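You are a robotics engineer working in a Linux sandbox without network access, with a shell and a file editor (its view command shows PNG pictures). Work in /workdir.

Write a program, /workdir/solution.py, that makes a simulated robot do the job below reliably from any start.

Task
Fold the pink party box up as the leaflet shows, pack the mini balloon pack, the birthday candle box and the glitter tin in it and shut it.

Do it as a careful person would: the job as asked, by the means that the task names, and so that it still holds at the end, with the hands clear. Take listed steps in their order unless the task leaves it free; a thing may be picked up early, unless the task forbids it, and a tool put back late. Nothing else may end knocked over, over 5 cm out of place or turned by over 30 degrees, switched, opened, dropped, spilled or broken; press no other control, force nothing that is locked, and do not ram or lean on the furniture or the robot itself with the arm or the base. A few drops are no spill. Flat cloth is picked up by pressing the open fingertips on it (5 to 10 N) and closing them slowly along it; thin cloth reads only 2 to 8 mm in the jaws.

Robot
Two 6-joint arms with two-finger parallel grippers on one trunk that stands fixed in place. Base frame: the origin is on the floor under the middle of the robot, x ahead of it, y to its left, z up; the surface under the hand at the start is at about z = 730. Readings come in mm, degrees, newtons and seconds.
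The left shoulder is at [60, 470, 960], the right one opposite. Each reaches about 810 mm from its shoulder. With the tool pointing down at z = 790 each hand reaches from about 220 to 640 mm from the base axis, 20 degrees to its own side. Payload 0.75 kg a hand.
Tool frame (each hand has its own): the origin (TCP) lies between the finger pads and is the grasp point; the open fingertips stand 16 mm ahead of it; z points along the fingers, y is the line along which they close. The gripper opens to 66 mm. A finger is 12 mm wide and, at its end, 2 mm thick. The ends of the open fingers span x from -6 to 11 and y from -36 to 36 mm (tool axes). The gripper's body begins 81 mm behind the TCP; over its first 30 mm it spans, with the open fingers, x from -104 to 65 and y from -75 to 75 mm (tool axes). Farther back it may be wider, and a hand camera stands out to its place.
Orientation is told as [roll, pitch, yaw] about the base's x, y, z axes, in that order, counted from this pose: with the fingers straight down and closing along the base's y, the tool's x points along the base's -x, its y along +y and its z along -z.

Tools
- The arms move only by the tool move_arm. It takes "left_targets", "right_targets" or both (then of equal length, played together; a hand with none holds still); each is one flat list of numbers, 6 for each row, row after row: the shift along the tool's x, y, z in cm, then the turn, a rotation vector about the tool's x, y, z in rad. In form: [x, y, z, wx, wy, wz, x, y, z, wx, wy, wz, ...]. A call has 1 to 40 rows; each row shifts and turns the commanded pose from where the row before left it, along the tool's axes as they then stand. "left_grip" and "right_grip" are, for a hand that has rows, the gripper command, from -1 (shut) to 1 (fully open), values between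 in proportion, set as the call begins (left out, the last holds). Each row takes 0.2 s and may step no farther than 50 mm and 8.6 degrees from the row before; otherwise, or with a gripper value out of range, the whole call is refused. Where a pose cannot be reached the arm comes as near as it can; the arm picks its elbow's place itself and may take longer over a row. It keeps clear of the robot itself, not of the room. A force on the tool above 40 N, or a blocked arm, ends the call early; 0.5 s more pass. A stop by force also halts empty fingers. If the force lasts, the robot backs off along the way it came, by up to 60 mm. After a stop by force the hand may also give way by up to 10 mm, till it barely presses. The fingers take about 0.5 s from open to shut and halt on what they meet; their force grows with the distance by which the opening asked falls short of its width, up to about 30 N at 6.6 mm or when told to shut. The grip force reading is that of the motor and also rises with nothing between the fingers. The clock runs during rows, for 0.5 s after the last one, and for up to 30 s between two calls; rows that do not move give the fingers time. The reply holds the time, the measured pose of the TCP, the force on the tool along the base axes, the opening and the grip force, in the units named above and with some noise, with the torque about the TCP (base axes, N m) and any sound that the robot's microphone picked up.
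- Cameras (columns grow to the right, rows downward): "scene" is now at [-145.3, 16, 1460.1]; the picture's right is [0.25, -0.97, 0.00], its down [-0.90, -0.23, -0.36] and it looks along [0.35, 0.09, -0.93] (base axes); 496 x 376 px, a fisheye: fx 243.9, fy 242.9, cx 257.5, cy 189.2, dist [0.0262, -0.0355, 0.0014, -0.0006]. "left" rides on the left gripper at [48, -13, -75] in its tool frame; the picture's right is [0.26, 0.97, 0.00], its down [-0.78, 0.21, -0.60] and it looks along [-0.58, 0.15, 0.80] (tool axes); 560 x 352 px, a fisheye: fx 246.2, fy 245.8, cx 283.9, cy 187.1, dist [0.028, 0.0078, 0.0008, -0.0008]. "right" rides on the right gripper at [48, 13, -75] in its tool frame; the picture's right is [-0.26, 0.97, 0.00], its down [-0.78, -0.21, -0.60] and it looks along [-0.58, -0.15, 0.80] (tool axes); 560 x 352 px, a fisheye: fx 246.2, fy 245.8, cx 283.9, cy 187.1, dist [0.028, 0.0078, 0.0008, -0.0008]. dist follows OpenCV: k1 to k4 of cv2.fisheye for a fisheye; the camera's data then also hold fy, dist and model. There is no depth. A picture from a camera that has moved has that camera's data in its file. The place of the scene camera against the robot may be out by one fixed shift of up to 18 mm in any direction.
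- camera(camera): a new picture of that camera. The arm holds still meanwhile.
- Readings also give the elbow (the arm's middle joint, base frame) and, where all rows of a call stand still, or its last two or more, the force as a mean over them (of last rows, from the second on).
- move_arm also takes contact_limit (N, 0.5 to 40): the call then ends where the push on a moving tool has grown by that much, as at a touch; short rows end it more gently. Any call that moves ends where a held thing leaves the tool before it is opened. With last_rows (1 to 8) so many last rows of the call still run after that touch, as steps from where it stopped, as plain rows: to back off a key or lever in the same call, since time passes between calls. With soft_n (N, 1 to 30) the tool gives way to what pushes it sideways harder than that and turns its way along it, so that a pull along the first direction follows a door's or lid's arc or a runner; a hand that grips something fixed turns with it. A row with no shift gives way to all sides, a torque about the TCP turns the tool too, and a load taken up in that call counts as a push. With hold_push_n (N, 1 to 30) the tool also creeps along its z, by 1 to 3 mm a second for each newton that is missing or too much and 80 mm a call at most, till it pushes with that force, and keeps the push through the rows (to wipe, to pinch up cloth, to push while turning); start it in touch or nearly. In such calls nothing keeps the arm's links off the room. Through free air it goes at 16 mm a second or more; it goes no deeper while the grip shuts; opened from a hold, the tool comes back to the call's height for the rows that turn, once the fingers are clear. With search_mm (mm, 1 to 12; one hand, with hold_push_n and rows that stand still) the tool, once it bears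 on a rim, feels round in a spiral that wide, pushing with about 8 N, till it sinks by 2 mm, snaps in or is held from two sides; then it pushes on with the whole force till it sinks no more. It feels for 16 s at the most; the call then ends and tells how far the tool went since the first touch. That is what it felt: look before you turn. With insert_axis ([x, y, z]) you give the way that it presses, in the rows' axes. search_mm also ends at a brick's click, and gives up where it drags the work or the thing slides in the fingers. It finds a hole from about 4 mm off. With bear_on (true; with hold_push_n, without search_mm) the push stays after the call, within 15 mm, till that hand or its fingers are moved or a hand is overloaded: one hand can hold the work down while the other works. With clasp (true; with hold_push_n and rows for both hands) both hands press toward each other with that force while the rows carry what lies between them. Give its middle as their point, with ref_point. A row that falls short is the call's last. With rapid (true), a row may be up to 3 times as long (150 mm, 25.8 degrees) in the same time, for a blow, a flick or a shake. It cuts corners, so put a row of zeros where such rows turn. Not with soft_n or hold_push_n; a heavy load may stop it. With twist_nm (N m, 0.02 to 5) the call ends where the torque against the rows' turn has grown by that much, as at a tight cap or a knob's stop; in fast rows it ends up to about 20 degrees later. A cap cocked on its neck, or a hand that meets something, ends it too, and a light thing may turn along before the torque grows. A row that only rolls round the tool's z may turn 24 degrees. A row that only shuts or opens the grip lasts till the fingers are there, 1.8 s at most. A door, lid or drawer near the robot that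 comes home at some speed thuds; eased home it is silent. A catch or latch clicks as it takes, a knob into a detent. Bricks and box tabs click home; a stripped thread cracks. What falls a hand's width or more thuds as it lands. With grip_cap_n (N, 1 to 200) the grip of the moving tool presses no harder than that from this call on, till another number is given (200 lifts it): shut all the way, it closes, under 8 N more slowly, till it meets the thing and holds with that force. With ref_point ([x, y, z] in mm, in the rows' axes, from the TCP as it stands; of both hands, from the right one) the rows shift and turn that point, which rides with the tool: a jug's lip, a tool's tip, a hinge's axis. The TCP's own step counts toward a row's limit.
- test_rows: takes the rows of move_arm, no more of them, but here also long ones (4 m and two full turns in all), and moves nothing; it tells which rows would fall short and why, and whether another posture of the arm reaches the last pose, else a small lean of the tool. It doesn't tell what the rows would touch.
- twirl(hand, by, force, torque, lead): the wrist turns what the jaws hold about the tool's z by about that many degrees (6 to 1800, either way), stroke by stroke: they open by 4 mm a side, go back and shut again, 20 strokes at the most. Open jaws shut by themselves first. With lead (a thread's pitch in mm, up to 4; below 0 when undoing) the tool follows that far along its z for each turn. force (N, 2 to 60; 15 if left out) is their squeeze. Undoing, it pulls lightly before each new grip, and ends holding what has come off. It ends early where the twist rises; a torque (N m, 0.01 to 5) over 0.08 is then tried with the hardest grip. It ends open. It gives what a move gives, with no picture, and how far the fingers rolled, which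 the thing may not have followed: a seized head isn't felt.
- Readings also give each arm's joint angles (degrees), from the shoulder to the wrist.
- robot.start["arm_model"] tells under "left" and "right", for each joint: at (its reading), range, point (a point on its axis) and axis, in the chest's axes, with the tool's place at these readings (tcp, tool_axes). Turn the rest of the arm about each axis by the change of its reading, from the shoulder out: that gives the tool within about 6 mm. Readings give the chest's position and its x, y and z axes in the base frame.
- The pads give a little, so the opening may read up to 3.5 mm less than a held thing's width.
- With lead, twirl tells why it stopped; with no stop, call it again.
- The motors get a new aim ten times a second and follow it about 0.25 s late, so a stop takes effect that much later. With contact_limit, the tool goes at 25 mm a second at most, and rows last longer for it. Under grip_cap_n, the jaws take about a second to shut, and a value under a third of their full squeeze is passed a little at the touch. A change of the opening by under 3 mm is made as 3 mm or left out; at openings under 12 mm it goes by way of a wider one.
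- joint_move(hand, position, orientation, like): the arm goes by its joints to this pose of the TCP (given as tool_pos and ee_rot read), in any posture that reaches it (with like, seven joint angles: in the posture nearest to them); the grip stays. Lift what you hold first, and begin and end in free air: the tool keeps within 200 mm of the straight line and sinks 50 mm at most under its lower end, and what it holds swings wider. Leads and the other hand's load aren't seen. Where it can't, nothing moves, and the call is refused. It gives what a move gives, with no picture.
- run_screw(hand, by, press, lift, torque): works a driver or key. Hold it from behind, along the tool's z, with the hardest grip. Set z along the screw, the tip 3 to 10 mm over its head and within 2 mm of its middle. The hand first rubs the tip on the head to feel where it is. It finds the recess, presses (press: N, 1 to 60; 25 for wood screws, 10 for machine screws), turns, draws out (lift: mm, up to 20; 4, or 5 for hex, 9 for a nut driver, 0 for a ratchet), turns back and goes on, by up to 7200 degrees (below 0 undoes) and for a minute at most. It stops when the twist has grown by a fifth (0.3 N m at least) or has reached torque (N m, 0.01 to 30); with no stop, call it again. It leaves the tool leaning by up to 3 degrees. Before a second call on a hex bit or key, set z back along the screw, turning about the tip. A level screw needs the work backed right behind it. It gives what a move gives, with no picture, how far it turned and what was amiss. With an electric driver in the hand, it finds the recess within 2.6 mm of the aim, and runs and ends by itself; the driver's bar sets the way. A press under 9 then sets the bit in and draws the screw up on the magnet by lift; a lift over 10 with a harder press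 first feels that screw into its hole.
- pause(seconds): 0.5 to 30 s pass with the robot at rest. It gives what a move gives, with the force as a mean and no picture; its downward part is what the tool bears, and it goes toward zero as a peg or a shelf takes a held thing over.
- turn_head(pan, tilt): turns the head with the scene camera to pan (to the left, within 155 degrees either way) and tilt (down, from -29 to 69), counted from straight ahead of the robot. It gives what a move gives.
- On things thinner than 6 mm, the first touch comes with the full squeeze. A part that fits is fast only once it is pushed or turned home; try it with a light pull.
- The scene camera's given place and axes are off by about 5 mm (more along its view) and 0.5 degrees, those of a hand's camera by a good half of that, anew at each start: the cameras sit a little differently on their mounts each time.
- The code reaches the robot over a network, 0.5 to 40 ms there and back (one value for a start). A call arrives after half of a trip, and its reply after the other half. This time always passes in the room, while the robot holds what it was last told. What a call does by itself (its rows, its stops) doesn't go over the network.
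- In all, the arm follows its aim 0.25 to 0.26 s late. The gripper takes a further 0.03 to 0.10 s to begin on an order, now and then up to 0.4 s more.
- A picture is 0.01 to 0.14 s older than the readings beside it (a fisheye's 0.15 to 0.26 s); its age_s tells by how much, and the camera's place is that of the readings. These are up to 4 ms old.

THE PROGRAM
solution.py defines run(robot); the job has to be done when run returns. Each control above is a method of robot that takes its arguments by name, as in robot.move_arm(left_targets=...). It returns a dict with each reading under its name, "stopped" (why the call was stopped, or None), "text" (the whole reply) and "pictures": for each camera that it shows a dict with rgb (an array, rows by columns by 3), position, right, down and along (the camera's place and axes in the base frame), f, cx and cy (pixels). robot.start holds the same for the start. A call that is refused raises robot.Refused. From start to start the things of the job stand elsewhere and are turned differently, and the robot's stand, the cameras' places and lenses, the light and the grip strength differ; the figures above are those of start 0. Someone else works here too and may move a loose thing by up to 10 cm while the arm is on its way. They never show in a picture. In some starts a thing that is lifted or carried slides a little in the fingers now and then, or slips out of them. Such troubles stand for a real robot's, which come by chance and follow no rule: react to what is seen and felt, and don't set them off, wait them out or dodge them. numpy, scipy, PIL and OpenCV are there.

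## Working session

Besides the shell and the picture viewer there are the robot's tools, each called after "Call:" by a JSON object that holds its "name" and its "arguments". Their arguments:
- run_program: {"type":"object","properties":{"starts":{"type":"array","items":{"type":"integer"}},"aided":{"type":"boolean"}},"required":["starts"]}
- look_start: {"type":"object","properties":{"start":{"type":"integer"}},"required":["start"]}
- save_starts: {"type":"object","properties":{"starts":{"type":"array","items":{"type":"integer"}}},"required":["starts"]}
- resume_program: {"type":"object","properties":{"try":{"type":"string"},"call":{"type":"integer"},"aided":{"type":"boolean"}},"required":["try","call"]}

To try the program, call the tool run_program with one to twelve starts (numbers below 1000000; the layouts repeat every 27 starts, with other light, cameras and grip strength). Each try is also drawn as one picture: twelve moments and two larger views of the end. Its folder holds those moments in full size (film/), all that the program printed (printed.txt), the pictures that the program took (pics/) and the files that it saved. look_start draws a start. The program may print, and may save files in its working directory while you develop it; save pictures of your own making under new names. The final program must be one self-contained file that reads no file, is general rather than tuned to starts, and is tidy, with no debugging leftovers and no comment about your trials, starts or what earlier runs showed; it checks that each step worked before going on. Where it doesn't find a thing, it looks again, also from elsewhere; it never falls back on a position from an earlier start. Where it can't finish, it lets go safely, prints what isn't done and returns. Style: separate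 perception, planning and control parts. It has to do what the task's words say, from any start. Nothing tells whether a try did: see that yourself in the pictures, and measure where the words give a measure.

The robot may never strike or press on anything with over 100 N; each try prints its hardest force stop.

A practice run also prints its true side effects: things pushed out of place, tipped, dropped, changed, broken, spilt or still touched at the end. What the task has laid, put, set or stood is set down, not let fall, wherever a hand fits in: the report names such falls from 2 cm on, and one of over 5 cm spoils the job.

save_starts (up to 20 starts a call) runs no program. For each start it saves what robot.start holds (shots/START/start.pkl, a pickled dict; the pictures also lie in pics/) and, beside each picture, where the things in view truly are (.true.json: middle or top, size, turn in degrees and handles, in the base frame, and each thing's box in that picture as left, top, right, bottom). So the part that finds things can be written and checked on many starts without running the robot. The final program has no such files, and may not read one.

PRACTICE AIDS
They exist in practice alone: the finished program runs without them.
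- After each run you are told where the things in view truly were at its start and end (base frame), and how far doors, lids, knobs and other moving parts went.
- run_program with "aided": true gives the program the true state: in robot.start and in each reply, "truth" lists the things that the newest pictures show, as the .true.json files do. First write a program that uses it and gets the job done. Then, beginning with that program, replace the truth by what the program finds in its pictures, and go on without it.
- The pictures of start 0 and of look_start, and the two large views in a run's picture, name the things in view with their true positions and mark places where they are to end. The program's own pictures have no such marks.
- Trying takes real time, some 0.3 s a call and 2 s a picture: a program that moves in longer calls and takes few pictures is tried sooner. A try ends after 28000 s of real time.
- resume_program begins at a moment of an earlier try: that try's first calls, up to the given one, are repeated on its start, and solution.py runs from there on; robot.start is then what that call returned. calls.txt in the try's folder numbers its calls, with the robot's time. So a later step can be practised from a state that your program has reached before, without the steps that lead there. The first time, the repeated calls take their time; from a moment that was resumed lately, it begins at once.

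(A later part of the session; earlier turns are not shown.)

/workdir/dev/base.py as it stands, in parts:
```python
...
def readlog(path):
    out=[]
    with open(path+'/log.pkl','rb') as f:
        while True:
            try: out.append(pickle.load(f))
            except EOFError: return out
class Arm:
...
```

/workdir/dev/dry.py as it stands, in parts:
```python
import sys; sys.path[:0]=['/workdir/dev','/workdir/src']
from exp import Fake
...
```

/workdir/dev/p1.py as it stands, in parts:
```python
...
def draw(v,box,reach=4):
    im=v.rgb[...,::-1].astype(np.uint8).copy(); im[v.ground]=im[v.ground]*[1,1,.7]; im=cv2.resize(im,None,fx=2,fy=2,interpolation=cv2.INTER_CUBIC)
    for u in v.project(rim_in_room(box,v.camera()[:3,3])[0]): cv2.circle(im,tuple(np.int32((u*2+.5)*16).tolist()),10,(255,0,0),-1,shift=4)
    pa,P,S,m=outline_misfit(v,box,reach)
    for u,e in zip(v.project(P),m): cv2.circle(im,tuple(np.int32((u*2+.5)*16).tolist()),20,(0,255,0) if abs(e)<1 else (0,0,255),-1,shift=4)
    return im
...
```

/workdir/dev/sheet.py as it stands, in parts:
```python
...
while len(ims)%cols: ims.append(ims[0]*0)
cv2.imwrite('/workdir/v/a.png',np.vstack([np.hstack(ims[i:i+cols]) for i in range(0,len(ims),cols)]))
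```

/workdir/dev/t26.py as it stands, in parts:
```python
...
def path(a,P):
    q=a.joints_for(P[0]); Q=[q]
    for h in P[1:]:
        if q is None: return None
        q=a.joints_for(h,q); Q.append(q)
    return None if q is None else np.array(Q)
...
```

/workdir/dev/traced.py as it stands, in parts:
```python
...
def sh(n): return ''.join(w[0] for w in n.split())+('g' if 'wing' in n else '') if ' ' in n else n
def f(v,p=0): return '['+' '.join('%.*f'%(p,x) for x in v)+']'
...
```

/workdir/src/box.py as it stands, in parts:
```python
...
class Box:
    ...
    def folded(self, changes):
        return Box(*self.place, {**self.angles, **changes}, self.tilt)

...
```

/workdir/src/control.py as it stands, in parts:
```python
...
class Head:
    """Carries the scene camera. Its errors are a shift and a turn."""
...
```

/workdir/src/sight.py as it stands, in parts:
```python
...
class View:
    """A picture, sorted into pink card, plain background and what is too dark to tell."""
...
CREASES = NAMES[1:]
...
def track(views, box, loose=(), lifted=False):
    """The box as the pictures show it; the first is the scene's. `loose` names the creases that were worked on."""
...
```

```bash
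cd /workdir && grep -E "LOOK|==|CAL|STOP|HEARD|CLEAR|OUT" runs/073_start27/trace.txt | cut -c1-210
```

```text
0 0s == get_ready
57 92s CAL [-0.5 -0.1 0.3 2.3 -0.4 -1.7 4.0 0.3 1.4 -2.7 -0.7 4.3 -0.2 0.0 0.0] [0.5 0.2 0.1 -2.4 -2.0 -3.3 -4.4 0.7 1.6 -1.8 -0.0 -0.8 0.1 -0.1 -0.1] [2.5 1.7 3.3 0.2 0.4 -0.2] box[311.5 207.1 -7.9] true[308.0
57 92s == raise_long_walls
57 92s == drag_blank
61 96s LOOK approach:31<drag_blank moved[-0.1 0.1 0.0][0.0 -0.0 -0.0] err[3.4 -1.6 0.5][0.0 -0.0 -0.2] 
70 105s LOOK drag_blank:68<raise_long_walls moved[-5.6 1.3 0.0][0.0 0.0 -4.4] err[3.4 -1.9 0.2][0.0 0.2 -0.2] 
74 107s LOOK approach:31<drag_blank moved[-0.3 -0.1 0.0][0.0 0.0 0.1] err[3.2 -2.0 0.2][0.0 0.2 -0.1] 
83 114s LOOK drag_blank:68<raise_long_walls moved[0.9 1.5 0.0][0.0 0.0 -3.1] err[3.4 -1.9 -0.4][0.0 -0.0 -0.1] 
83 114s == lever_front_wall
87 119s LOOK approach:31<lever_front_wall moved[0.4 0.1 0.0][-0.0 0.0 -0.0] err[3.6 -1.9 -0.3][0.1 -0.1 -0.2] 
101 135s LOOK lever_front_wall:94<raise_long_walls moved[-2.8 0.1 -0.0][-0.0 0.0 0.2] err[3.7 -2.0 -0.0][-0.0 -0.1 -0.1] fw=27(27)
101 135s == lever_front_wall
105 137s LOOK approach:31<lever_front_wall moved[-0.1 0.4 0.0][-0.0 -0.0 -0.1] err[3.6 -1.6 -0.0][-0.0 -0.1 -0.2] 
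113 152s lever_front_wall:92<raise_long_walls l [-65 29 18] e[-9 0 -58] g46.2 F[0 1 2] fw=74 box[339 216 -2 0] STOP stopped in row 2 (left hand): the force on the tool passed its limit at 40 N (th
113 152s CLEAR stopped in row 2 (left hand): the force on the tool passed its limit at 40 N (the readings are from after the stop); the commanded pose is now the measured one
119 160s == raise_long_walls
119 160s == drag_blank
123 164s LOOK approach:31<drag_blank moved[0.1 -0.0 0.0][0.0 -0.0 0.1] err[3.5 -2.0 -0.2][-0.1 0.2 -0.0] fw=27(74)
132 172s LOOK drag_blank:68<raise_long_walls moved[-2.4 1.4 0.0][0.0 -0.0 -1.8] err[3.4 -2.1 -0.3][-0.0 -0.0 -0.2] fw=27(73)
132 172s == lever_front_wall
136 176s LOOK approach:31<lever_front_wall moved[0.4 0.2 0.0][-0.0 -0.0 -0.0] err[3.8 -2.0 -0.3][0.0 -0.0 -0.2] fw=27(73)
149 195s LOOK lever_front_wall:94<raise_long_walls moved[-4.2 -1.5 0.0][-0.0 -0.0 0.4] err[3.3 -2.0 -0.3][-0.0 0.2 -0.1] fw=74(79)
149 195s == raise_front_wall
153 197s LOOK approach:31<raise_front_wall moved[-0.4 -0.1 0.0][-0.0 -0.0 0.0] err[2.9 -2.1 -0.3][-0.0 0.2 -0.1] 
158 215s == hand_over
163 226s LOOK approach:31<hand_over moved[-1.1 -2.1 -1.1][0.3 1.8 0.7] err[1.5 -2.6 0.9][0.3 -0.3 0.6] 
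166 231s == crease_left_flap
171 239s LOOK approach:31<crease_left_flap moved[0.1 1.9 -3.2][-2.6 0.6 -1.5] err[1.8 0.3 -0.8][-0.3 -0.3 -0.8] 
175 241s LOOK approach:31<crease_left_flap moved[0.0 -0.2 -0.1][-0.4 0.5 0.1] err[1.9 0.4 -1.0][-0.6 0.1 -0.5] 
180 257s == take_back_wall
186 266s LOOK approach:31<take_back_wall moved[0.1 2.2 -5.0][-3.6 1.7 -1.0] err[2.5 -1.3 -1.9][-0.3 1.2 -0.5] 
190 268s LOOK approach:31<take_back_wall moved[-0.5 -0.9 -0.3][0.8 -1.0 0.4] err[2.0 -2.2 -2.2][0.5 0.1 -0.1] 
192 272s == crease_right_flap
199 290s == raise_back_wall
209 319s LOOK raise_back_wall:181<raise_long_walls moved[-3.8 -0.8 -0.0][0.0 -0.0 -0.2] err[2.9 -1.2 -0.2][0.1 -0.1 0.1] bw=78(78) lwt=36(36) rwt=42(44)
209 319s == fold_ears
209 319s == hold[1]
213 327s LOOK approach:31<hold moved[0.4 -0.5 0.0][-0.0 -0.0 -0.1] err[3.3 -1.6 -0.2][0.1 -0.1 0.0] 
217 331s == fold_ear[-1, 'back']
221 336s LOOK approach:31<fold_ear moved[-0.2 -0.9 0.0][0.0 -0.0 -0.0] err[2.8 -1.5 0.1][0.1 -0.1 0.0] 
228 353s LOOK fold_ear:220<fold_ears moved[0.1 -0.9 0.0][-0.0 -0.0 -0.1] err[2.9 -2.4 0.6][0.1 -3.2 -0.3] rbe=85(83)
228 353s == fold_ear[-1, 'front']
232 357s LOOK approach:31<fold_ear moved[-0.3 0.2 0.0][-0.0 -0.0 0.1] err[2.6 -2.2 0.6][0.2 -3.4 0.4] bw=70(75)
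239 374s LOOK fold_ear:220<fold_ears moved[0.2 -0.0 -0.0][-0.0 -0.0 -0.1] err[2.9 -2.2 0.3][0.1 0.4 0.1] rfe=85(81)
240 376s == hold[-1]
244 379s LOOK approach:31<hold moved[0.3 1.3 -0.0][0.0 -0.0 -0.1] err[3.7 -1.7 0.2][-0.1 0.1 -0.1] 
248 384s == fold_ear[1, 'front']
252 387s LOOK approach:31<fold_ear moved[0.9 1.6 0.0][-0.0 -0.0 -0.3] err[2.3 -1.5 0.0][-0.1 0.1 -0.5] tf=4(0)
259 404s LOOK fold_ear:220<fold_ears moved[0.3 -0.5 -0.0][0.0 -0.0 -0.0] err[2.7 -1.9 0.0][-0.1 -0.0 -0.4] lfe=87(83)
259 404s == fold_ear[1, 'back']
263 408s LOOK approach:31<fold_ear moved[0.1 0.7 -0.0][0.0 -0.0 -0.0] err[2.9 -1.2 0.0][-0.2 -0.0 -0.4] tf=4(0) lfe=87(83)
270 426s LOOK fold_ear:220<fold_ears moved[-0.2 -0.5 0.0][0.0 -0.0 -0.0] err[2.8 -1.7 -0.0][-0.2 -0.2 -0.3] lfe=87(83) lbe=84(84)
270 426s == close_sides
270 426s == raise_side[1]
274 433s LOOK approach:31<raise_side moved[0.0 0.1 0.0][0.0 -0.0 0.2] err[2.7 -1.4 -0.1][-0.1 -0.1 -0.1] lfe=88(83)
283 449s LOOK raise_side:270<close_sides moved[-0.1 -0.9 0.0][-0.0 -0.0 0.1] err[2.7 -2.3 0.1][-0.2 -0.1 -0.2] lfe=88(83) low=43(41)
284 451s == draw_ears[-1]
288 454s LOOK approach:31<draw_ears moved[-1.4 -3.3 -0.0][0.0 0.0 -0.1] err[2.5 -1.7 -0.0][-0.0 -0.2 -0.1] lfe=88(83)
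298 465s == roll_side[1]
301 466s LOOK roll_side:299<close_sides moved[2.8 -0.8 -0.0][-0.0 -0.0 0.8] err[3.4 -2.5 0.1][-0.1 -0.2 -0.1] lfe=88(83) rfe=84(79)
316 494s lock_tab:324<roll_side l [-7 78 9] e[2 -1 6] g9.4 F[-0 -3 15]  HEARD click
319 498s == raise_side[-1, -80]
323 502s LOOK approach:31<raise_side moved[-3.9 1.5 0.0][-0.0 0.0 0.2] err[2.8 -1.9 -0.2][-0.1 -0.2 -0.1] rfe=84(80) rbe=84(68)
332 517s LOOK raise_side:270<close_sides moved[-0.3 0.5 -0.0][-0.0 0.0 -0.2] err[2.1 -1.0 2.0][-1.9 0.4 -0.6] lwt=81(77) liw=99(104) rbe=84(70) row=33(44)
337 525s LOOK approach:31<hold_ridge moved[0.2 -1.3 0.0][-0.0 -0.0 -0.2] err[2.2 -2.4 2.8][-1.8 1.0 -0.6] lwt=81(76) rbe=84(70) row=34(44)
340 528s == roll_side[-1]
343 529s LOOK roll_side:299<close_sides moved[-0.0 1.0 -0.0][0.0 0.0 0.4] err[2.9 -1.0 2.1][-1.7 0.8 -0.3] lwt=81(76) rbe=84(70) row=33(44) rwt=38(42)
349 540s roll_side:310<close_sides r [-10 -69 57] e[3 6 40] g29.7 F[-12 -22 31] rfe=90 rbe=91 box[313 111 0 -0] STOP stopped in row 3 (right hand): the force on the tool passed its limit at 41 N (t
349 540s CLEAR stopped in row 3 (right hand): the force on the tool passed its limit at 41 N (the readings are from after the stop); the commanded pose is now the measured one
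350 542s let_go<clear_hands:498 r [-10 -69 118] e[1 -15 -16] g54.9 F[5 9 1] rfe=85 rwt=52 box[313 107 1 -4] STOP stopped in row 6 (right hand): the force on the tool passed its limit at 40 N (t
354 549s == close_sides
358 556s LOOK approach:31<shift_box moved[0.5 2.4 -0.0][0.0 0.0 0.5] err[3.3 2.3 0.2][-0.0 -0.2 -0.0] lwt=81(77) row=35(49) rwt=39(52)
360 559s CLEAR the left hand does not hold the card
364 568s == close_sides
368 576s LOOK approach:31<shift_box moved[-0.6 -0.9 -0.0][0.0 0.0 0.5] err[2.8 1.8 0.2][-0.0 -0.2 -0.3] lwt=81(77) row=41(49) rwt=43(52) riw=7(1)
370 578s CLEAR the left hand does not hold the card
```

```bash
cd /workdir && awk '($1>=61&&$1<=70)||($1>=88&&$1<=119)||($1>=276&&$1<=362)' runs/073_start27/trace.txt | grep -v LOOK | sed 's/<raise_long_walls//; s/<close_sides//' | cut -c1-150
```

```text
62 98s press<drag_blank:58 l [36 -1 12] e[1 1 -1] g66.1 F[-8 4 4] 
63 99s press<drag_blank:58 l [40 -3 5] e[1 -1 1] g66.1 F[-6 3 3] 
64 100s press<drag_blank:58 l [39 -3 3] e[1 -1 -1] g65.8 F[-2 -1 20] 
65 102s drag_blank:63 l [44 -1 3] e[-6 -10 -0] g65.8 F[-15 0 23]  box[348 215 -4 0]
66 102s drag_blank:66 l [44 -1 4] e[0 -0 0] g65.8 F[1 -1 19] 
67 104s drag_blank:67 l [44 -2 72] e[-0 -1 -1] g66.1 F[-2 1 -5] 
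69 105s drag_blank:68 
88 120s lever_front_wall:78 l [-76 28 31] e[-0 -1 0] g66.1 F[1 -2 4] 
89 121s press<lever_front_wall:79 l [-78 29 9] e[1 -0 0] g66.1 F[-5 4 4] 
90 122s press<lever_front_wall:79 l [-76 29 2] e[-1 0 1] g66.1 F[-5 4 13] 
91 123s press<lever_front_wall:79 l [-76 29 2] e[-1 0 1] g66.1 F[-3 3 27] 
92 124s press<lever_front_wall:79 l [-76 29 2] e[-1 0 0] g66.1 F[-3 1 26] 
93 126s lever_front_wall:81 l [-73 29 2] e[2 -0 -0] g58.1 F[4 -2 22]  box[348 215 -3 0]
94 126s lever_front_wall:89 l [-73 29 3] e[0 0 0] g58.1 F[-6 4 20] 
95 130s lever_front_wall:90 l [-60 29 26] e[1 0 0] g54.6 F[-11 6 30] fw=60
96 131s lever_front_wall:91 l [-67 29 21] e[1 -0 1] g54.9 F[3 -0 27] fw=41
97 132s lever_front_wall:92 l [-71 28 80] e[-3 -0 0] g66.1 F[2 -1 -6] fw=27
98 134s lever_front_wall:93 l [-72 28 91] e[0 -1 -0] g66.1 F[7 -6 -2] 
100 135s lever_front_wall:94 
101 135s == lever_front_wall
102 136s swing<approach:30<lever_front_wall l [-70 28 73] e[0 -0 1] g66.1 F[2 -3 3] 
106 138s lever_front_wall:78 l [-70 29 57] e[0 0 0] g66.1 F[2 -2 3] 
107 140s press<lever_front_wall:79 l [-72 29 9] e[2 0 0] g66.1 F[-5 4 5] 
108 141s press<lever_front_wall:79 l [-71 28 2] e[-1 -1 1] g66.1 F[-5 4 8] 
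109 141s press<lever_front_wall:79 l [-71 28 2] e[-1 -1 0] g65.8 F[-4 3 23] 
110 143s lever_front_wall:81 l [-66 28 3] e[3 0 0] g54.9 F[4 -1 20]  box[343 216 -2 0]
111 149s lever_front_wall:90 l [-41 28 6] e[6 1 -14] g6.3 F[-1 1 9] fw=137 lfe=-4 rfe=-4 box[336 218 -2 0]
112 151s lever_front_wall:91 l [-46 28 7] e[3 3 -10] g2.4 F[10 -4 6] fw=120 lfe=-1 rfe=-1 box[331 220 -2 0]
113 152s lever_front_wall:92 l [-65 29 18] e[-9 0 -58] g46.2 F[0 1 2] fw=74 box[339 216 -2 0] STOP stopped in row 2 (left hand): the force on the tool
113 152s CLEAR stopped in row 2 (left hand): the force on the tool passed its limit at 40 N (the readings are from after the stop); the commanded pose
114 153s park<clear_hands:499 r [1 -366 271] e[-1 0 1] g66.1 F[-7 -7 -3] 
115 155s let_go<clear_hands:498 l [-31 31 74] e[-1 2 -3] g66.1 F[0 -0 -6]  box[342 216 -2 0]
116 155s park<clear_hands:499 
117 159s park<clear_hands:499 l [-19 184 278] e[-0 -0 -1] g66.1 F[7 -3 3] 
118 160s find_box 
119 160s == raise_long_walls
119 160s == drag_blank
276 437s pinch:37<raise_side l [-11 139 40] e[-0 0 0] g1.8 F[-2 2 -1] lwt=79 liw=7
277 439s raise_side:264 l [-11 81 89] e[-0 6 -1] g1.8 F[-5 10 2] low=75 lwt=39 liw=-2
278 444s raise_side:266 
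279 445s raise_side:267 l [-11 125 77] e[-0 1 -1] g1.8 F[7 -5 -4] low=44
280 448s let_go<raise_side:268 l [-11 130 124] e[-1 2 -1] g29.7 F[-1 0 -5] 
282 449s raise_side:270 
284 451s release:338 r [3 -149 87] e[-0 -0 -2] g60.2 F[7 10 -4] low=41 box[344 155 -1 0]
284 451s == draw_ears[-1]
285 453s swing<approach:30<draw_ears r [5 -106 114] e[-1 0 -2] g44.1 F[7 9 -4] 
289 455s draw_ears:287 r [4 -72 67] e[-2 1 -0] g44.1 F[-4 -9 5] 
290 456s press<draw_ears:288 r [-0 -72 59] e[-1 1 -1] g44.1 F[-6 -7 6] 
291 458s press<draw_ears:288 r [5 -73 53] e[-0 1 1] g44.1 F[-6 -7 6] 
292 459s press<draw_ears:288 r [3 -72 53] e[0 1 -0] g46.5 F[-3 -2 9] 
293 460s draw_ears:292 r [3 -71 52] e[1 2 3] g46.2 F[-2 -3 12] 
294 461s draw_ears:293 r [2 -73 49] e[1 0 -1] g33.2 F[-3 -3 10] fw=85 bw=81
295 462s draw_ears:292 r [3 -72 49] e[2 1 3] g32.5 F[-0 -2 15] 
296 463s draw_ears:293 r [2 -73 45] e[2 -0 -1] g21.3 F[2 1 12] fw=90 bw=86
297 464s draw_ears:292 r [3 -73 45] e[3 -0 4] g21.0 F[0 -1 17] 
298 465s draw_ears:293 r [2 -74 42] e[3 -1 1] g12.9 F[1 -0 14] 
298 465s == roll_side[1]
300 466s roll_side:299 
302 468s roll_side:303 l [-10 186 80] e[0 2 1] g57.7 F[2 -2 3] 
303 471s roll_side:305 l [-11 66 43] e[0 1 1] g57.7 F[1 -0 7] lfe=89 lbe=88 low=81 lwt=74 liw=45
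304 472s roll_side:308 l [-10 65 33] e[1 4 0] g45.1 F[-6 9 5] low=85 lwt=66 liw=68 rbe=79
305 474s roll_side:308 l [-9 66 25] e[2 3 -0] g36.8 F[2 -1 6] low=88 lwt=77
306 475s roll_side:308 l [-10 70 19] e[2 2 -0] g31.8 F[2 -2 4] lwt=80 liw=74
307 477s roll_side:310 l [-9 79 18] e[2 7 1] g9.1 F[-2 4 7] lwt=69 liw=111
308 479s roll_side:311 l [-10 77 18] e[1 -0 -1] g10.1 F[9 -9 -7] lwt=64 liw=115
309 481s lock_tab:321<roll_side l [-9 78 17] e[-0 -1 2] g9.4 F[-6 6 6] low=90 lwt=69 liw=111 row=1
310 483s lock_tab:324<roll_side l [-9 78 16] e[0 -1 6] g9.4 F[-2 -2 15] 
311 484s lock_tab:327<roll_side l [-9 77 14] e[1 -1 1] g9.8 F[7 -8 -5] 
312 487s lock_tab:321<roll_side l [-9 79 14] e[1 -0 2] g10.1 F[-8 8 8] lwt=76 liw=105
313 488s lock_tab:324<roll_side l [-9 78 13] e[1 -1 7] g9.4 F[-1 -1 15] 
314 490s lock_tab:327<roll_side l [-8 77 11] e[2 -2 1] g9.8 F[6 -7 0] 
315 492s lock_tab:321<roll_side l [-8 79 10] e[1 -0 2] g9.8 F[-7 7 7] lwt=79 liw=101
316 494s lock_tab:324<roll_side l [-7 78 9] e[2 -1 6] g9.4 F[-0 -3 15]  HEARD click
317 495s lock_tab:330<roll_side l [-7 78 8] e[2 -1 -0] g8.0 F[7 -8 -1] 
318 496s close_sides:341 r [2 -119 120] e[-0 -0 -2] g30.1 F[6 8 -5] fw=87 rbe=68
319 498s tow:238 l [-7 78 8] e[1 1 -0] g8.0 F[4 -6 0]  box[312 188 0 0]
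319 498s == raise_side[-1, -80]
320 501s swing<approach:30<raise_side r [-9 -204 74] e[-1 -1 -3] g39.9 F[7 9 -5] 
324 504s raise_side:259 r [-11 -161 34] e[-0 -1 -1] g39.9 F[-4 -9 2] rfe=73
325 506s pinch:37<raise_side r [-11 -159 34] e[-1 1 -1] g1.8 F[-5 -8 3] rwt=55
326 508s raise_side:264 r [-12 -131 60] e[10 -17 -12] g2.4 F[-9 -27 -4] lwt=82 liw=98 row=24 rwt=75 riw=-3 box[320 121 1 9]
327 513s raise_side:266 lwt=77 liw=104 rfe=86 row=64 rwt=37 box[313 112 0 0]
328 514s raise_side:267 r [-11 -128 77] e[-1 -1 -3] g1.8 F[6 12 -4] rfe=82 row=44 rwt=40 box[312 109 -0 1]
329 516s let_go<raise_side:268 r [-15 -127 130] e[-3 0 -2] g29.7 F[-0 0 -5] riw=0
331 517s raise_side:270  box[312 108 1 -2]
333 520s let_go:346 l [-7 80 77] e[-1 1 -2] g36.0 F[-1 2 -7] 
334 524s swing<approach:30<hold_ridge l [-5 99 106] e[-0 1 -1] g50.0 F[4 -6 -3] 
338 526s press<hold_ridge:277 l [-3 82 70] e[0 1 0] g50.0 F[3 -1 4] 
339 527s press<hold_ridge:277 l [-6 79 60] e[-0 -1 0] g50.0 F[2 -0 6] 
340 528s press<hold_ridge:277 l [-6 79 60] e[-0 -1 -0] g50.0 F[3 -0 17] 
340 528s == roll_side[-1]
342 529s roll_side:299 
344 531s roll_side:303 r [-13 -193 79] e[-1 -1 -1] g57.7 F[-1 2 3] 
345 535s roll_side:305 r [-10 -64 58] e[1 5 16] g58.4 F[3 4 19] rfe=88 rbe=88 row=81 rwt=94 riw=5
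346 536s roll_side:308 r [-10 -60 57] e[1 4 24] g46.2 F[-10 -21 23] row=91 rwt=91 riw=3
347 538s roll_side:308 r [-10 -63 57] e[2 5 32] g39.9 F[1 1 24] rfe=93 rbe=94
348 539s roll_side:308 r [-10 -66 57] e[2 6 38] g32.9 F[-2 -1 26] rfe=96 rbe=97
349 540s roll_side:310 r [-10 -69 57] e[3 6 40] g29.7 F[-12 -22 31] rfe=90 rbe=91 box[313 111 0 -0] STOP stopped in row 3 (right hand): the force on t
349 540s CLEAR stopped in row 3 (right hand): the force on the tool passed its limit at 41 N (the readings are from after the stop); the commanded pos
350 542s let_go<clear_hands:498 r [-10 -69 118] e[1 -15 -16] g54.9 F[5 9 1] rfe=85 rwt=52 box[313 107 1 -4] STOP stopped in row 6 (right hand): the fo
351 544s let_go<clear_hands:498 l [4 82 166] e[11 -8 26] g66.1 F[-2 -0 -6] rbe=85 row=49 box[314 112 -1 -0]
352 548s park<clear_hands:499 l [9 290 293] e[-1 2 13] g66.1 F[-1 1 -6] 
353 549s find_box 
354 549s == close_sides
355 555s swing<approach:30<shift_box l [-3 70 119] e[18 -10 29] g36.0 F[1 2 5] 
359 558s shift_box:245 l [11 53 83] e[32 -29 53] g36.0 F[-2 4 31] 
360 559s pinch:37<shift_box l [11 53 81] e[31 -29 51] g0.0 F[-2 5 30] 
360 559s CLEAR the left hand does not hold the card
361 561s let_go<clear_hands:498 l [15 55 179] e[12 -6 29] g24.8 F[-2 0 -6] 
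362 567s park<clear_hands:499 l [10 291 294] e[-0 2 14] g24.8 F[1 1 -5] 
```

```bash
cd /workdir && ls runs/073_start27/film runs/073_start27/pics | tail -40 | tr '\n' ' '; python3 - <<'E'
import cv2,numpy as np
a=cv2.imread('runs/073_start27/pics/343_right.png'); b=cv2.imread('runs/073_start27/pics/341_scene.png'); c=cv2.imread('runs/073_start27/pics/337_left.png')
b=cv2.resize(b[90:266,140:420],None,fx=2,fy=2,interpolation=cv2.INTER_CUBIC)
import glob
d=cv2.imread(sorted(glob.glob('runs/073_start27/film/*'))[-2]); d=cv2.resize(d,(560,352))
cv2.imwrite('v/a.png',np.vstack([np.hstack([a,b]),np.hstack([c,d])]))
E
```

```text
308_scene.json 308_scene.png 310_left.json 310_left.png 313_scene.json 313_scene.png 315_right.json 315_right.png 326_scene.json 326_scene.png 328_left.json 328_left.png 349_scene.json 349_scene.png 351_right.json 351_right.png 358_scene.json 358_scene.png 360_right.json 360_right.png 363_scene.json 363_scene.png 365_left.json 365_left.png 369_scene.json 369_scene.png 371_right.json 371_right.png 382_scene.json 382_scene.png 384_scene.json 384_scene.png 386_left.json 386_left.png 392_scene.json 392_scene.png 394_scene.json 394_scene.png 396_left.json 396_left.png [ WARN:0@0.011] global loadsave.cpp:275 findDecoder imread_('runs/073_start27/pics/343_right.png'): can't open/read file: check file path/integrity
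[ WARN:0@0.012] global loadsave.cpp:275 findDecoder imread_('runs/073_start27/pics/341_scene.png'): can't open/read file: check file path/integrity
[ WARN:0@0.012] global loadsave.cpp:275 findDecoder imread_('runs/073_start27/pics/337_left.png'): can't open/read file: check file path/integrity
Traceback (most recent call last):
  File "<stdin>", line 3, in <module>
TypeError: 'NoneType' object is not subscriptable
```

```bash
cd /workdir && tail -2 runs/073_start27/trace.txt | cut -c1-100; sed -n '338,345p' runs/073_start27/calls.txt; tail -1 runs/073_start27/calls.txt; ls runs/073_start27/film | tr '\n' ' '; cat > dev/pics.py <<'E'
"""pics.py RUN call call ... : pictures of the log with the estimated box drawn -> v/a.png"""
import sys,glob; sys.path[:0]=['/workdir/dev','/workdir/src']
from base import readlog
import cv2,numpy as np
run=glob.glob('/workdir/runs/%s*'%sys.argv[1])[0]; L=readlog(run); base=int(open(run+'/trace.txt').readline().split()[0]); ims=[]
P={n+base:(k['camera'],o['pictures'][k['camera']]['rgb']) for n,tag,name,k,o in L if name=='camera'}
for c in map(int,sys.argv[2:]):
    n=min(P,key=lambda k:abs(k-c)); cam,im=P[n]; im=im[...,::-1]
    im=cv2.resize(im[80:256,110:390],None,fx=2,fy=2,interpolation=cv2.INTER_CUBIC) if cam=='scene' else im.copy()
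    cv2.putText(im,'%d %s'%(n,cam),(5,20),0,.6,(255,255,255),2); ims.append(im)
if len(ims)%2 and len(ims)>1: ims.append(0*ims[0])
cv2.imwrite('/workdir/v/a.png',np.vstack([np.hstack(ims[i:i+2]) for i in range(0,len(ims),2)]))
E
python3 dev/pics.py 073 341 343 337 356
```

```text
371 580s let_go<clear_hands:498 l [14 52 180] e[11 -9 29] g24.8 F[-1 1 -5] 
372 586s park<clear_hands:499 l [9 292 294] e[-1 3 14] g24.8 F[-0 -0 -6] 
338 526.3 s move_arm
339 527.3 s move_arm
340 528.1 s move_arm
341 528.1 s camera
342 529.2 s pause
343 529.2 s camera
344 531.1 s move_arm
345 535.2 s move_arm
372 586.3 s move_arm
00_0s.png 01_47s.png 02_95s.png 03_159s.png 04_212s.png 05_267s.png 06_335s.png 07_378s.png 08_425s.png 09_501s.png 10_549s.png 11_586s.png 
```

View /workdir/v/a.png

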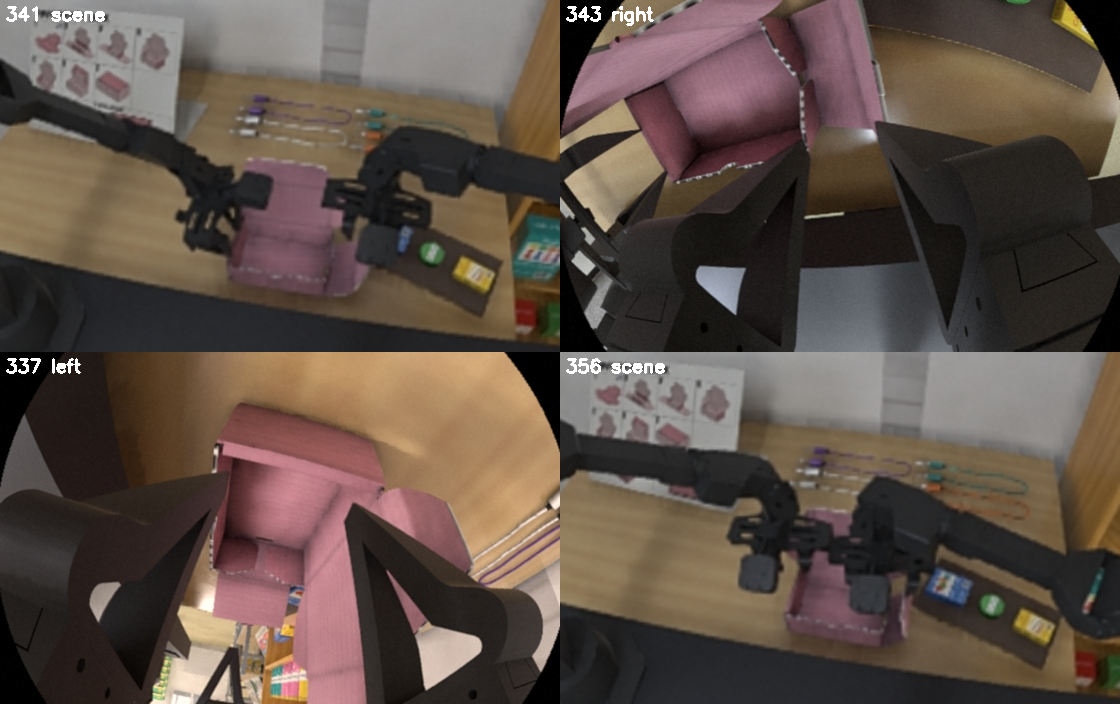

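```bash
cd /workdir && cat > dev/p9.py <<'E'
import sys; sys.path[:0]=['/workdir/dev','/workdir/src']
from base import readlog
import glob,numpy as np
for r in sorted(glob.glob('runs/0[4-7]*')):
    try: L=[x for x in readlog(r) if 'left_tool_pos' in x[4]]
    except Exception as e: continue
    for a,b,c in zip(L,L[1:],L[2:]):
        s=b[4].get('stopped')
        if s:
            o='left' if 'right hand' in s[:40] else 'right'
            print(r[5:8],b[0],s[17:60],'| other',[np.round(x[4][o+'_contact_force']).tolist() for x in(a,b,c)],np.round(np.subtract(b[4][o+'_tool_pos'],a[4][o+'_tool_pos']),1))
E
python3 dev/p9.py; grep -n "" /dev/null; python3 - <<'E'
import sys; sys.path[:0]=['/workdir/dev','/workdir/src']
from base import readlog
L=readlog('/workdir/runs/073_start27')
for n,tag,name,k,o in L:
    if n in(348,349,350,351,352) and 'left_tool_pos' in o: print(n,name,o['left_tool_pos'],o['left_contact_force'],o['right_tool_pos'])
print([o['text'] for n,tag,name,k,o in L if n==350][0][-700:])
E
```

```text
043 92 (right hand): the force on the tool passed  | other [[-2.0, 5.0, 24.0], [-1.0, 3.0, 5.0], [-0.0, 2.0, -0.0]] [0.4 1.4 0.4]
043 94 (right hand): the force on the tool passed  | other [[-1.0, 3.0, 5.0], [-0.0, 2.0, -0.0], [2.0, 1.0, -1.0]] [13.4 13.6  3. ]
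044 24 (right hand): the force on the tool passed  | other [[-3.0, 4.0, 23.0], [-2.0, 3.0, 5.0], [2.0, 2.0, 1.0]] [0.7 0.6 0.5]
049 74 (left hand): the force on the tool passed i | other [[-4.0, -5.0, -1.0], [-0.0, -1.0, -1.0], [-2.0, -1.0, -1.0]] [-0.1 -0.1  0. ]
055 9 (left hand): the held thing left the tool;  | other [[-3.0, -2.0, 11.0], [-1.0, -1.0, 2.0], [-1.0, -1.0, 1.0]] [ 1.  -0.5  0.3]
058 9 (left hand): the held thing left the tool;  | other [[-6.0, -6.0, 15.0], [-1.0, -2.0, -0.0], [1.0, -1.0, 0.0]] [-0.1  0.2  0.2]
061 39 (left hand): the force on the tool passed i | other [[-0.0, 0.0, -5.0], [3.0, 4.0, 1.0], [2.0, 1.0, 1.0]] [ 1.2 -0.1  0.1]
061 47  (right hand): the force on the tool passed | other [[3.0, 2.0, 18.0], [-1.0, 4.0, 4.0], [-0.0, 3.0, 3.0]] [ 6.7 10.9  0.4]
061 51 (right hand): the force on the tool passed  | other [[-1.0, 4.0, 4.0], [-0.0, 3.0, 3.0], [2.0, 3.0, 4.0]] [7.2 9.6 0.5]
070 94 (left hand): the force on the tool passed i | other [[-1.0, -1.0, 17.0], [-1.0, -1.0, 2.0], [0.0, 2.0, 1.0]] [-0.1  0.1  0.2]
073 113 (left hand): the force on the tool passed i | other [[1.0, 1.0, -1.0], [2.0, 2.0, 1.0], [-7.0, -7.0, -3.0]] [0.1 0.1 0. ]
073 349 (right hand): the force on the tool passed  | other [[2.0, 1.0, 20.0], [-1.0, 1.0, 3.0], [-1.0, 0.0, 1.0]] [0.3 0.5 0.6]
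073 350 (right hand): the force on the tool passed  | other [[-1.0, 1.0, 3.0], [-1.0, 0.0, 1.0], [-2.0, -0.0, -6.0]] [ 5.5 -8.9 13.3]
348 move_arm [299.2, 189.0, 803.2] [1.9, 1.0, 19.6] [298.9, 39.2, 804.1]
349 move_arm [299.5, 189.5, 803.8] [-0.6, 0.9, 2.8] [299.3, 37.3, 804.3]
350 move_arm [305.0, 180.6, 817.1] [-1.1, 0.4, 0.9] [299.7, 28.1, 857.4]
351 move_arm [314.2, 199.0, 908.5] [-1.6, -0.1, -6.0] [299.7, 27.9, 856.1]
352 move_arm [327.1, 408.0, 1037.8] [-0.6, 0.7, -5.9] [299.6, 27.7, 856.0]
l_pos: [299.7, 28.1, 857.4]
right_ee_rot: [7.1, -2.3, 175.1]
right_contact_force: [4.9, 9.0, 1.2]
right_wrist_torque: [-0.18, -0.03, 0.02]
right_finger_gap: 54.9
right_gripper_force: 0.1
right_joint angles: [64.4, 55.0, 0.0, 40.3, -0.4, 92.1, -110.9]
right_elbow: [181.0, -217.0, 1083.2]
right joints allow a turn about the tool's z of: [280.0, -60.0]
chest position: [0.1, 0.2, 960.1]
chest axes: [[1.0, 0.0, 0.0], [0.0, 1.0, 0.0], [0.0, 0.0, 1.0]]
head pan, tilt: [10.0, 54.1]
stops so far: 3, the hardest at 41 N
stopped in row 6 (right hand): the force on the tool passed its limit at 40 N (the readings are from after the stop) (hand on the other arm); the commanded pose is now the measured one
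```

```bash
cd /workdir && cat > dev/replay.py <<'E'
"""replay.py RUN call : redo the look that ends at that call, draw it -> v/a.png"""
from p1 import *
from traced import sh,f
import glob
def looks(run):
    run=glob.glob('/workdir/runs/%s*'%run)[0]; L=readlog(run); base=int(open(run+'/trace.txt').readline().split()[0]); st=L[0][4]; out={}; cur=None
    for n,tag,name,k,o in L:
        if name=='note:look': cur=dict(k,views=[])
        if name=='camera': pic=o['pictures'][k['camera']]
        if name=='note:view' and cur is not None:
            c=Head() if k['cam']=='scene' else Arm(st,k['cam']); c.errors=k['errors']; cur['views'].append((pic,c,k['state']))
        if name=='note:seen': cur.update(seen=k['box'],true=k['true']); out[n+base]=cur; cur=None
    return out
mk=lambda b:Box(*b[0],*b[1:])
def redo(l):
    V=[View(*v) for v in l['views']]; return V,track(V,mk(l['box']).folded(l['expected']),list(l['expected']),l['lifted'])
if __name__=='__main__':
    l=looks(sys.argv[1])[int(sys.argv[2])]; V,b=redo(l); t=mk(l['true'] or l['seen'])
    print(b.place,t.place,' '.join('%s=%.0f(%.0f)'%(sh(n),b.angles[n],t.angles[n]) for n in CREASES))
    ims=[draw(v,b) for v in V]; ims[0]=cv2.resize(ims[0][190:440,250:750],(1120,560)); cv2.imwrite('/workdir/v/a.png',np.vstack(ims))
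E
python3 dev/replay.py 073 332
```

```text
[314.1 107.    0. ] [312.  108.1   0.6] fw=89(87) bw=86(87) lid=1(-0) tf=2(0) lfe=90(89) lbe=90(89) low=90(90) lwt=81(77) liw=99(104) llwg=0(0) rfe=84(82) rbe=84(70) row=33(44) rwt=38(42) riw=3(0) rlwg=1(0)
```

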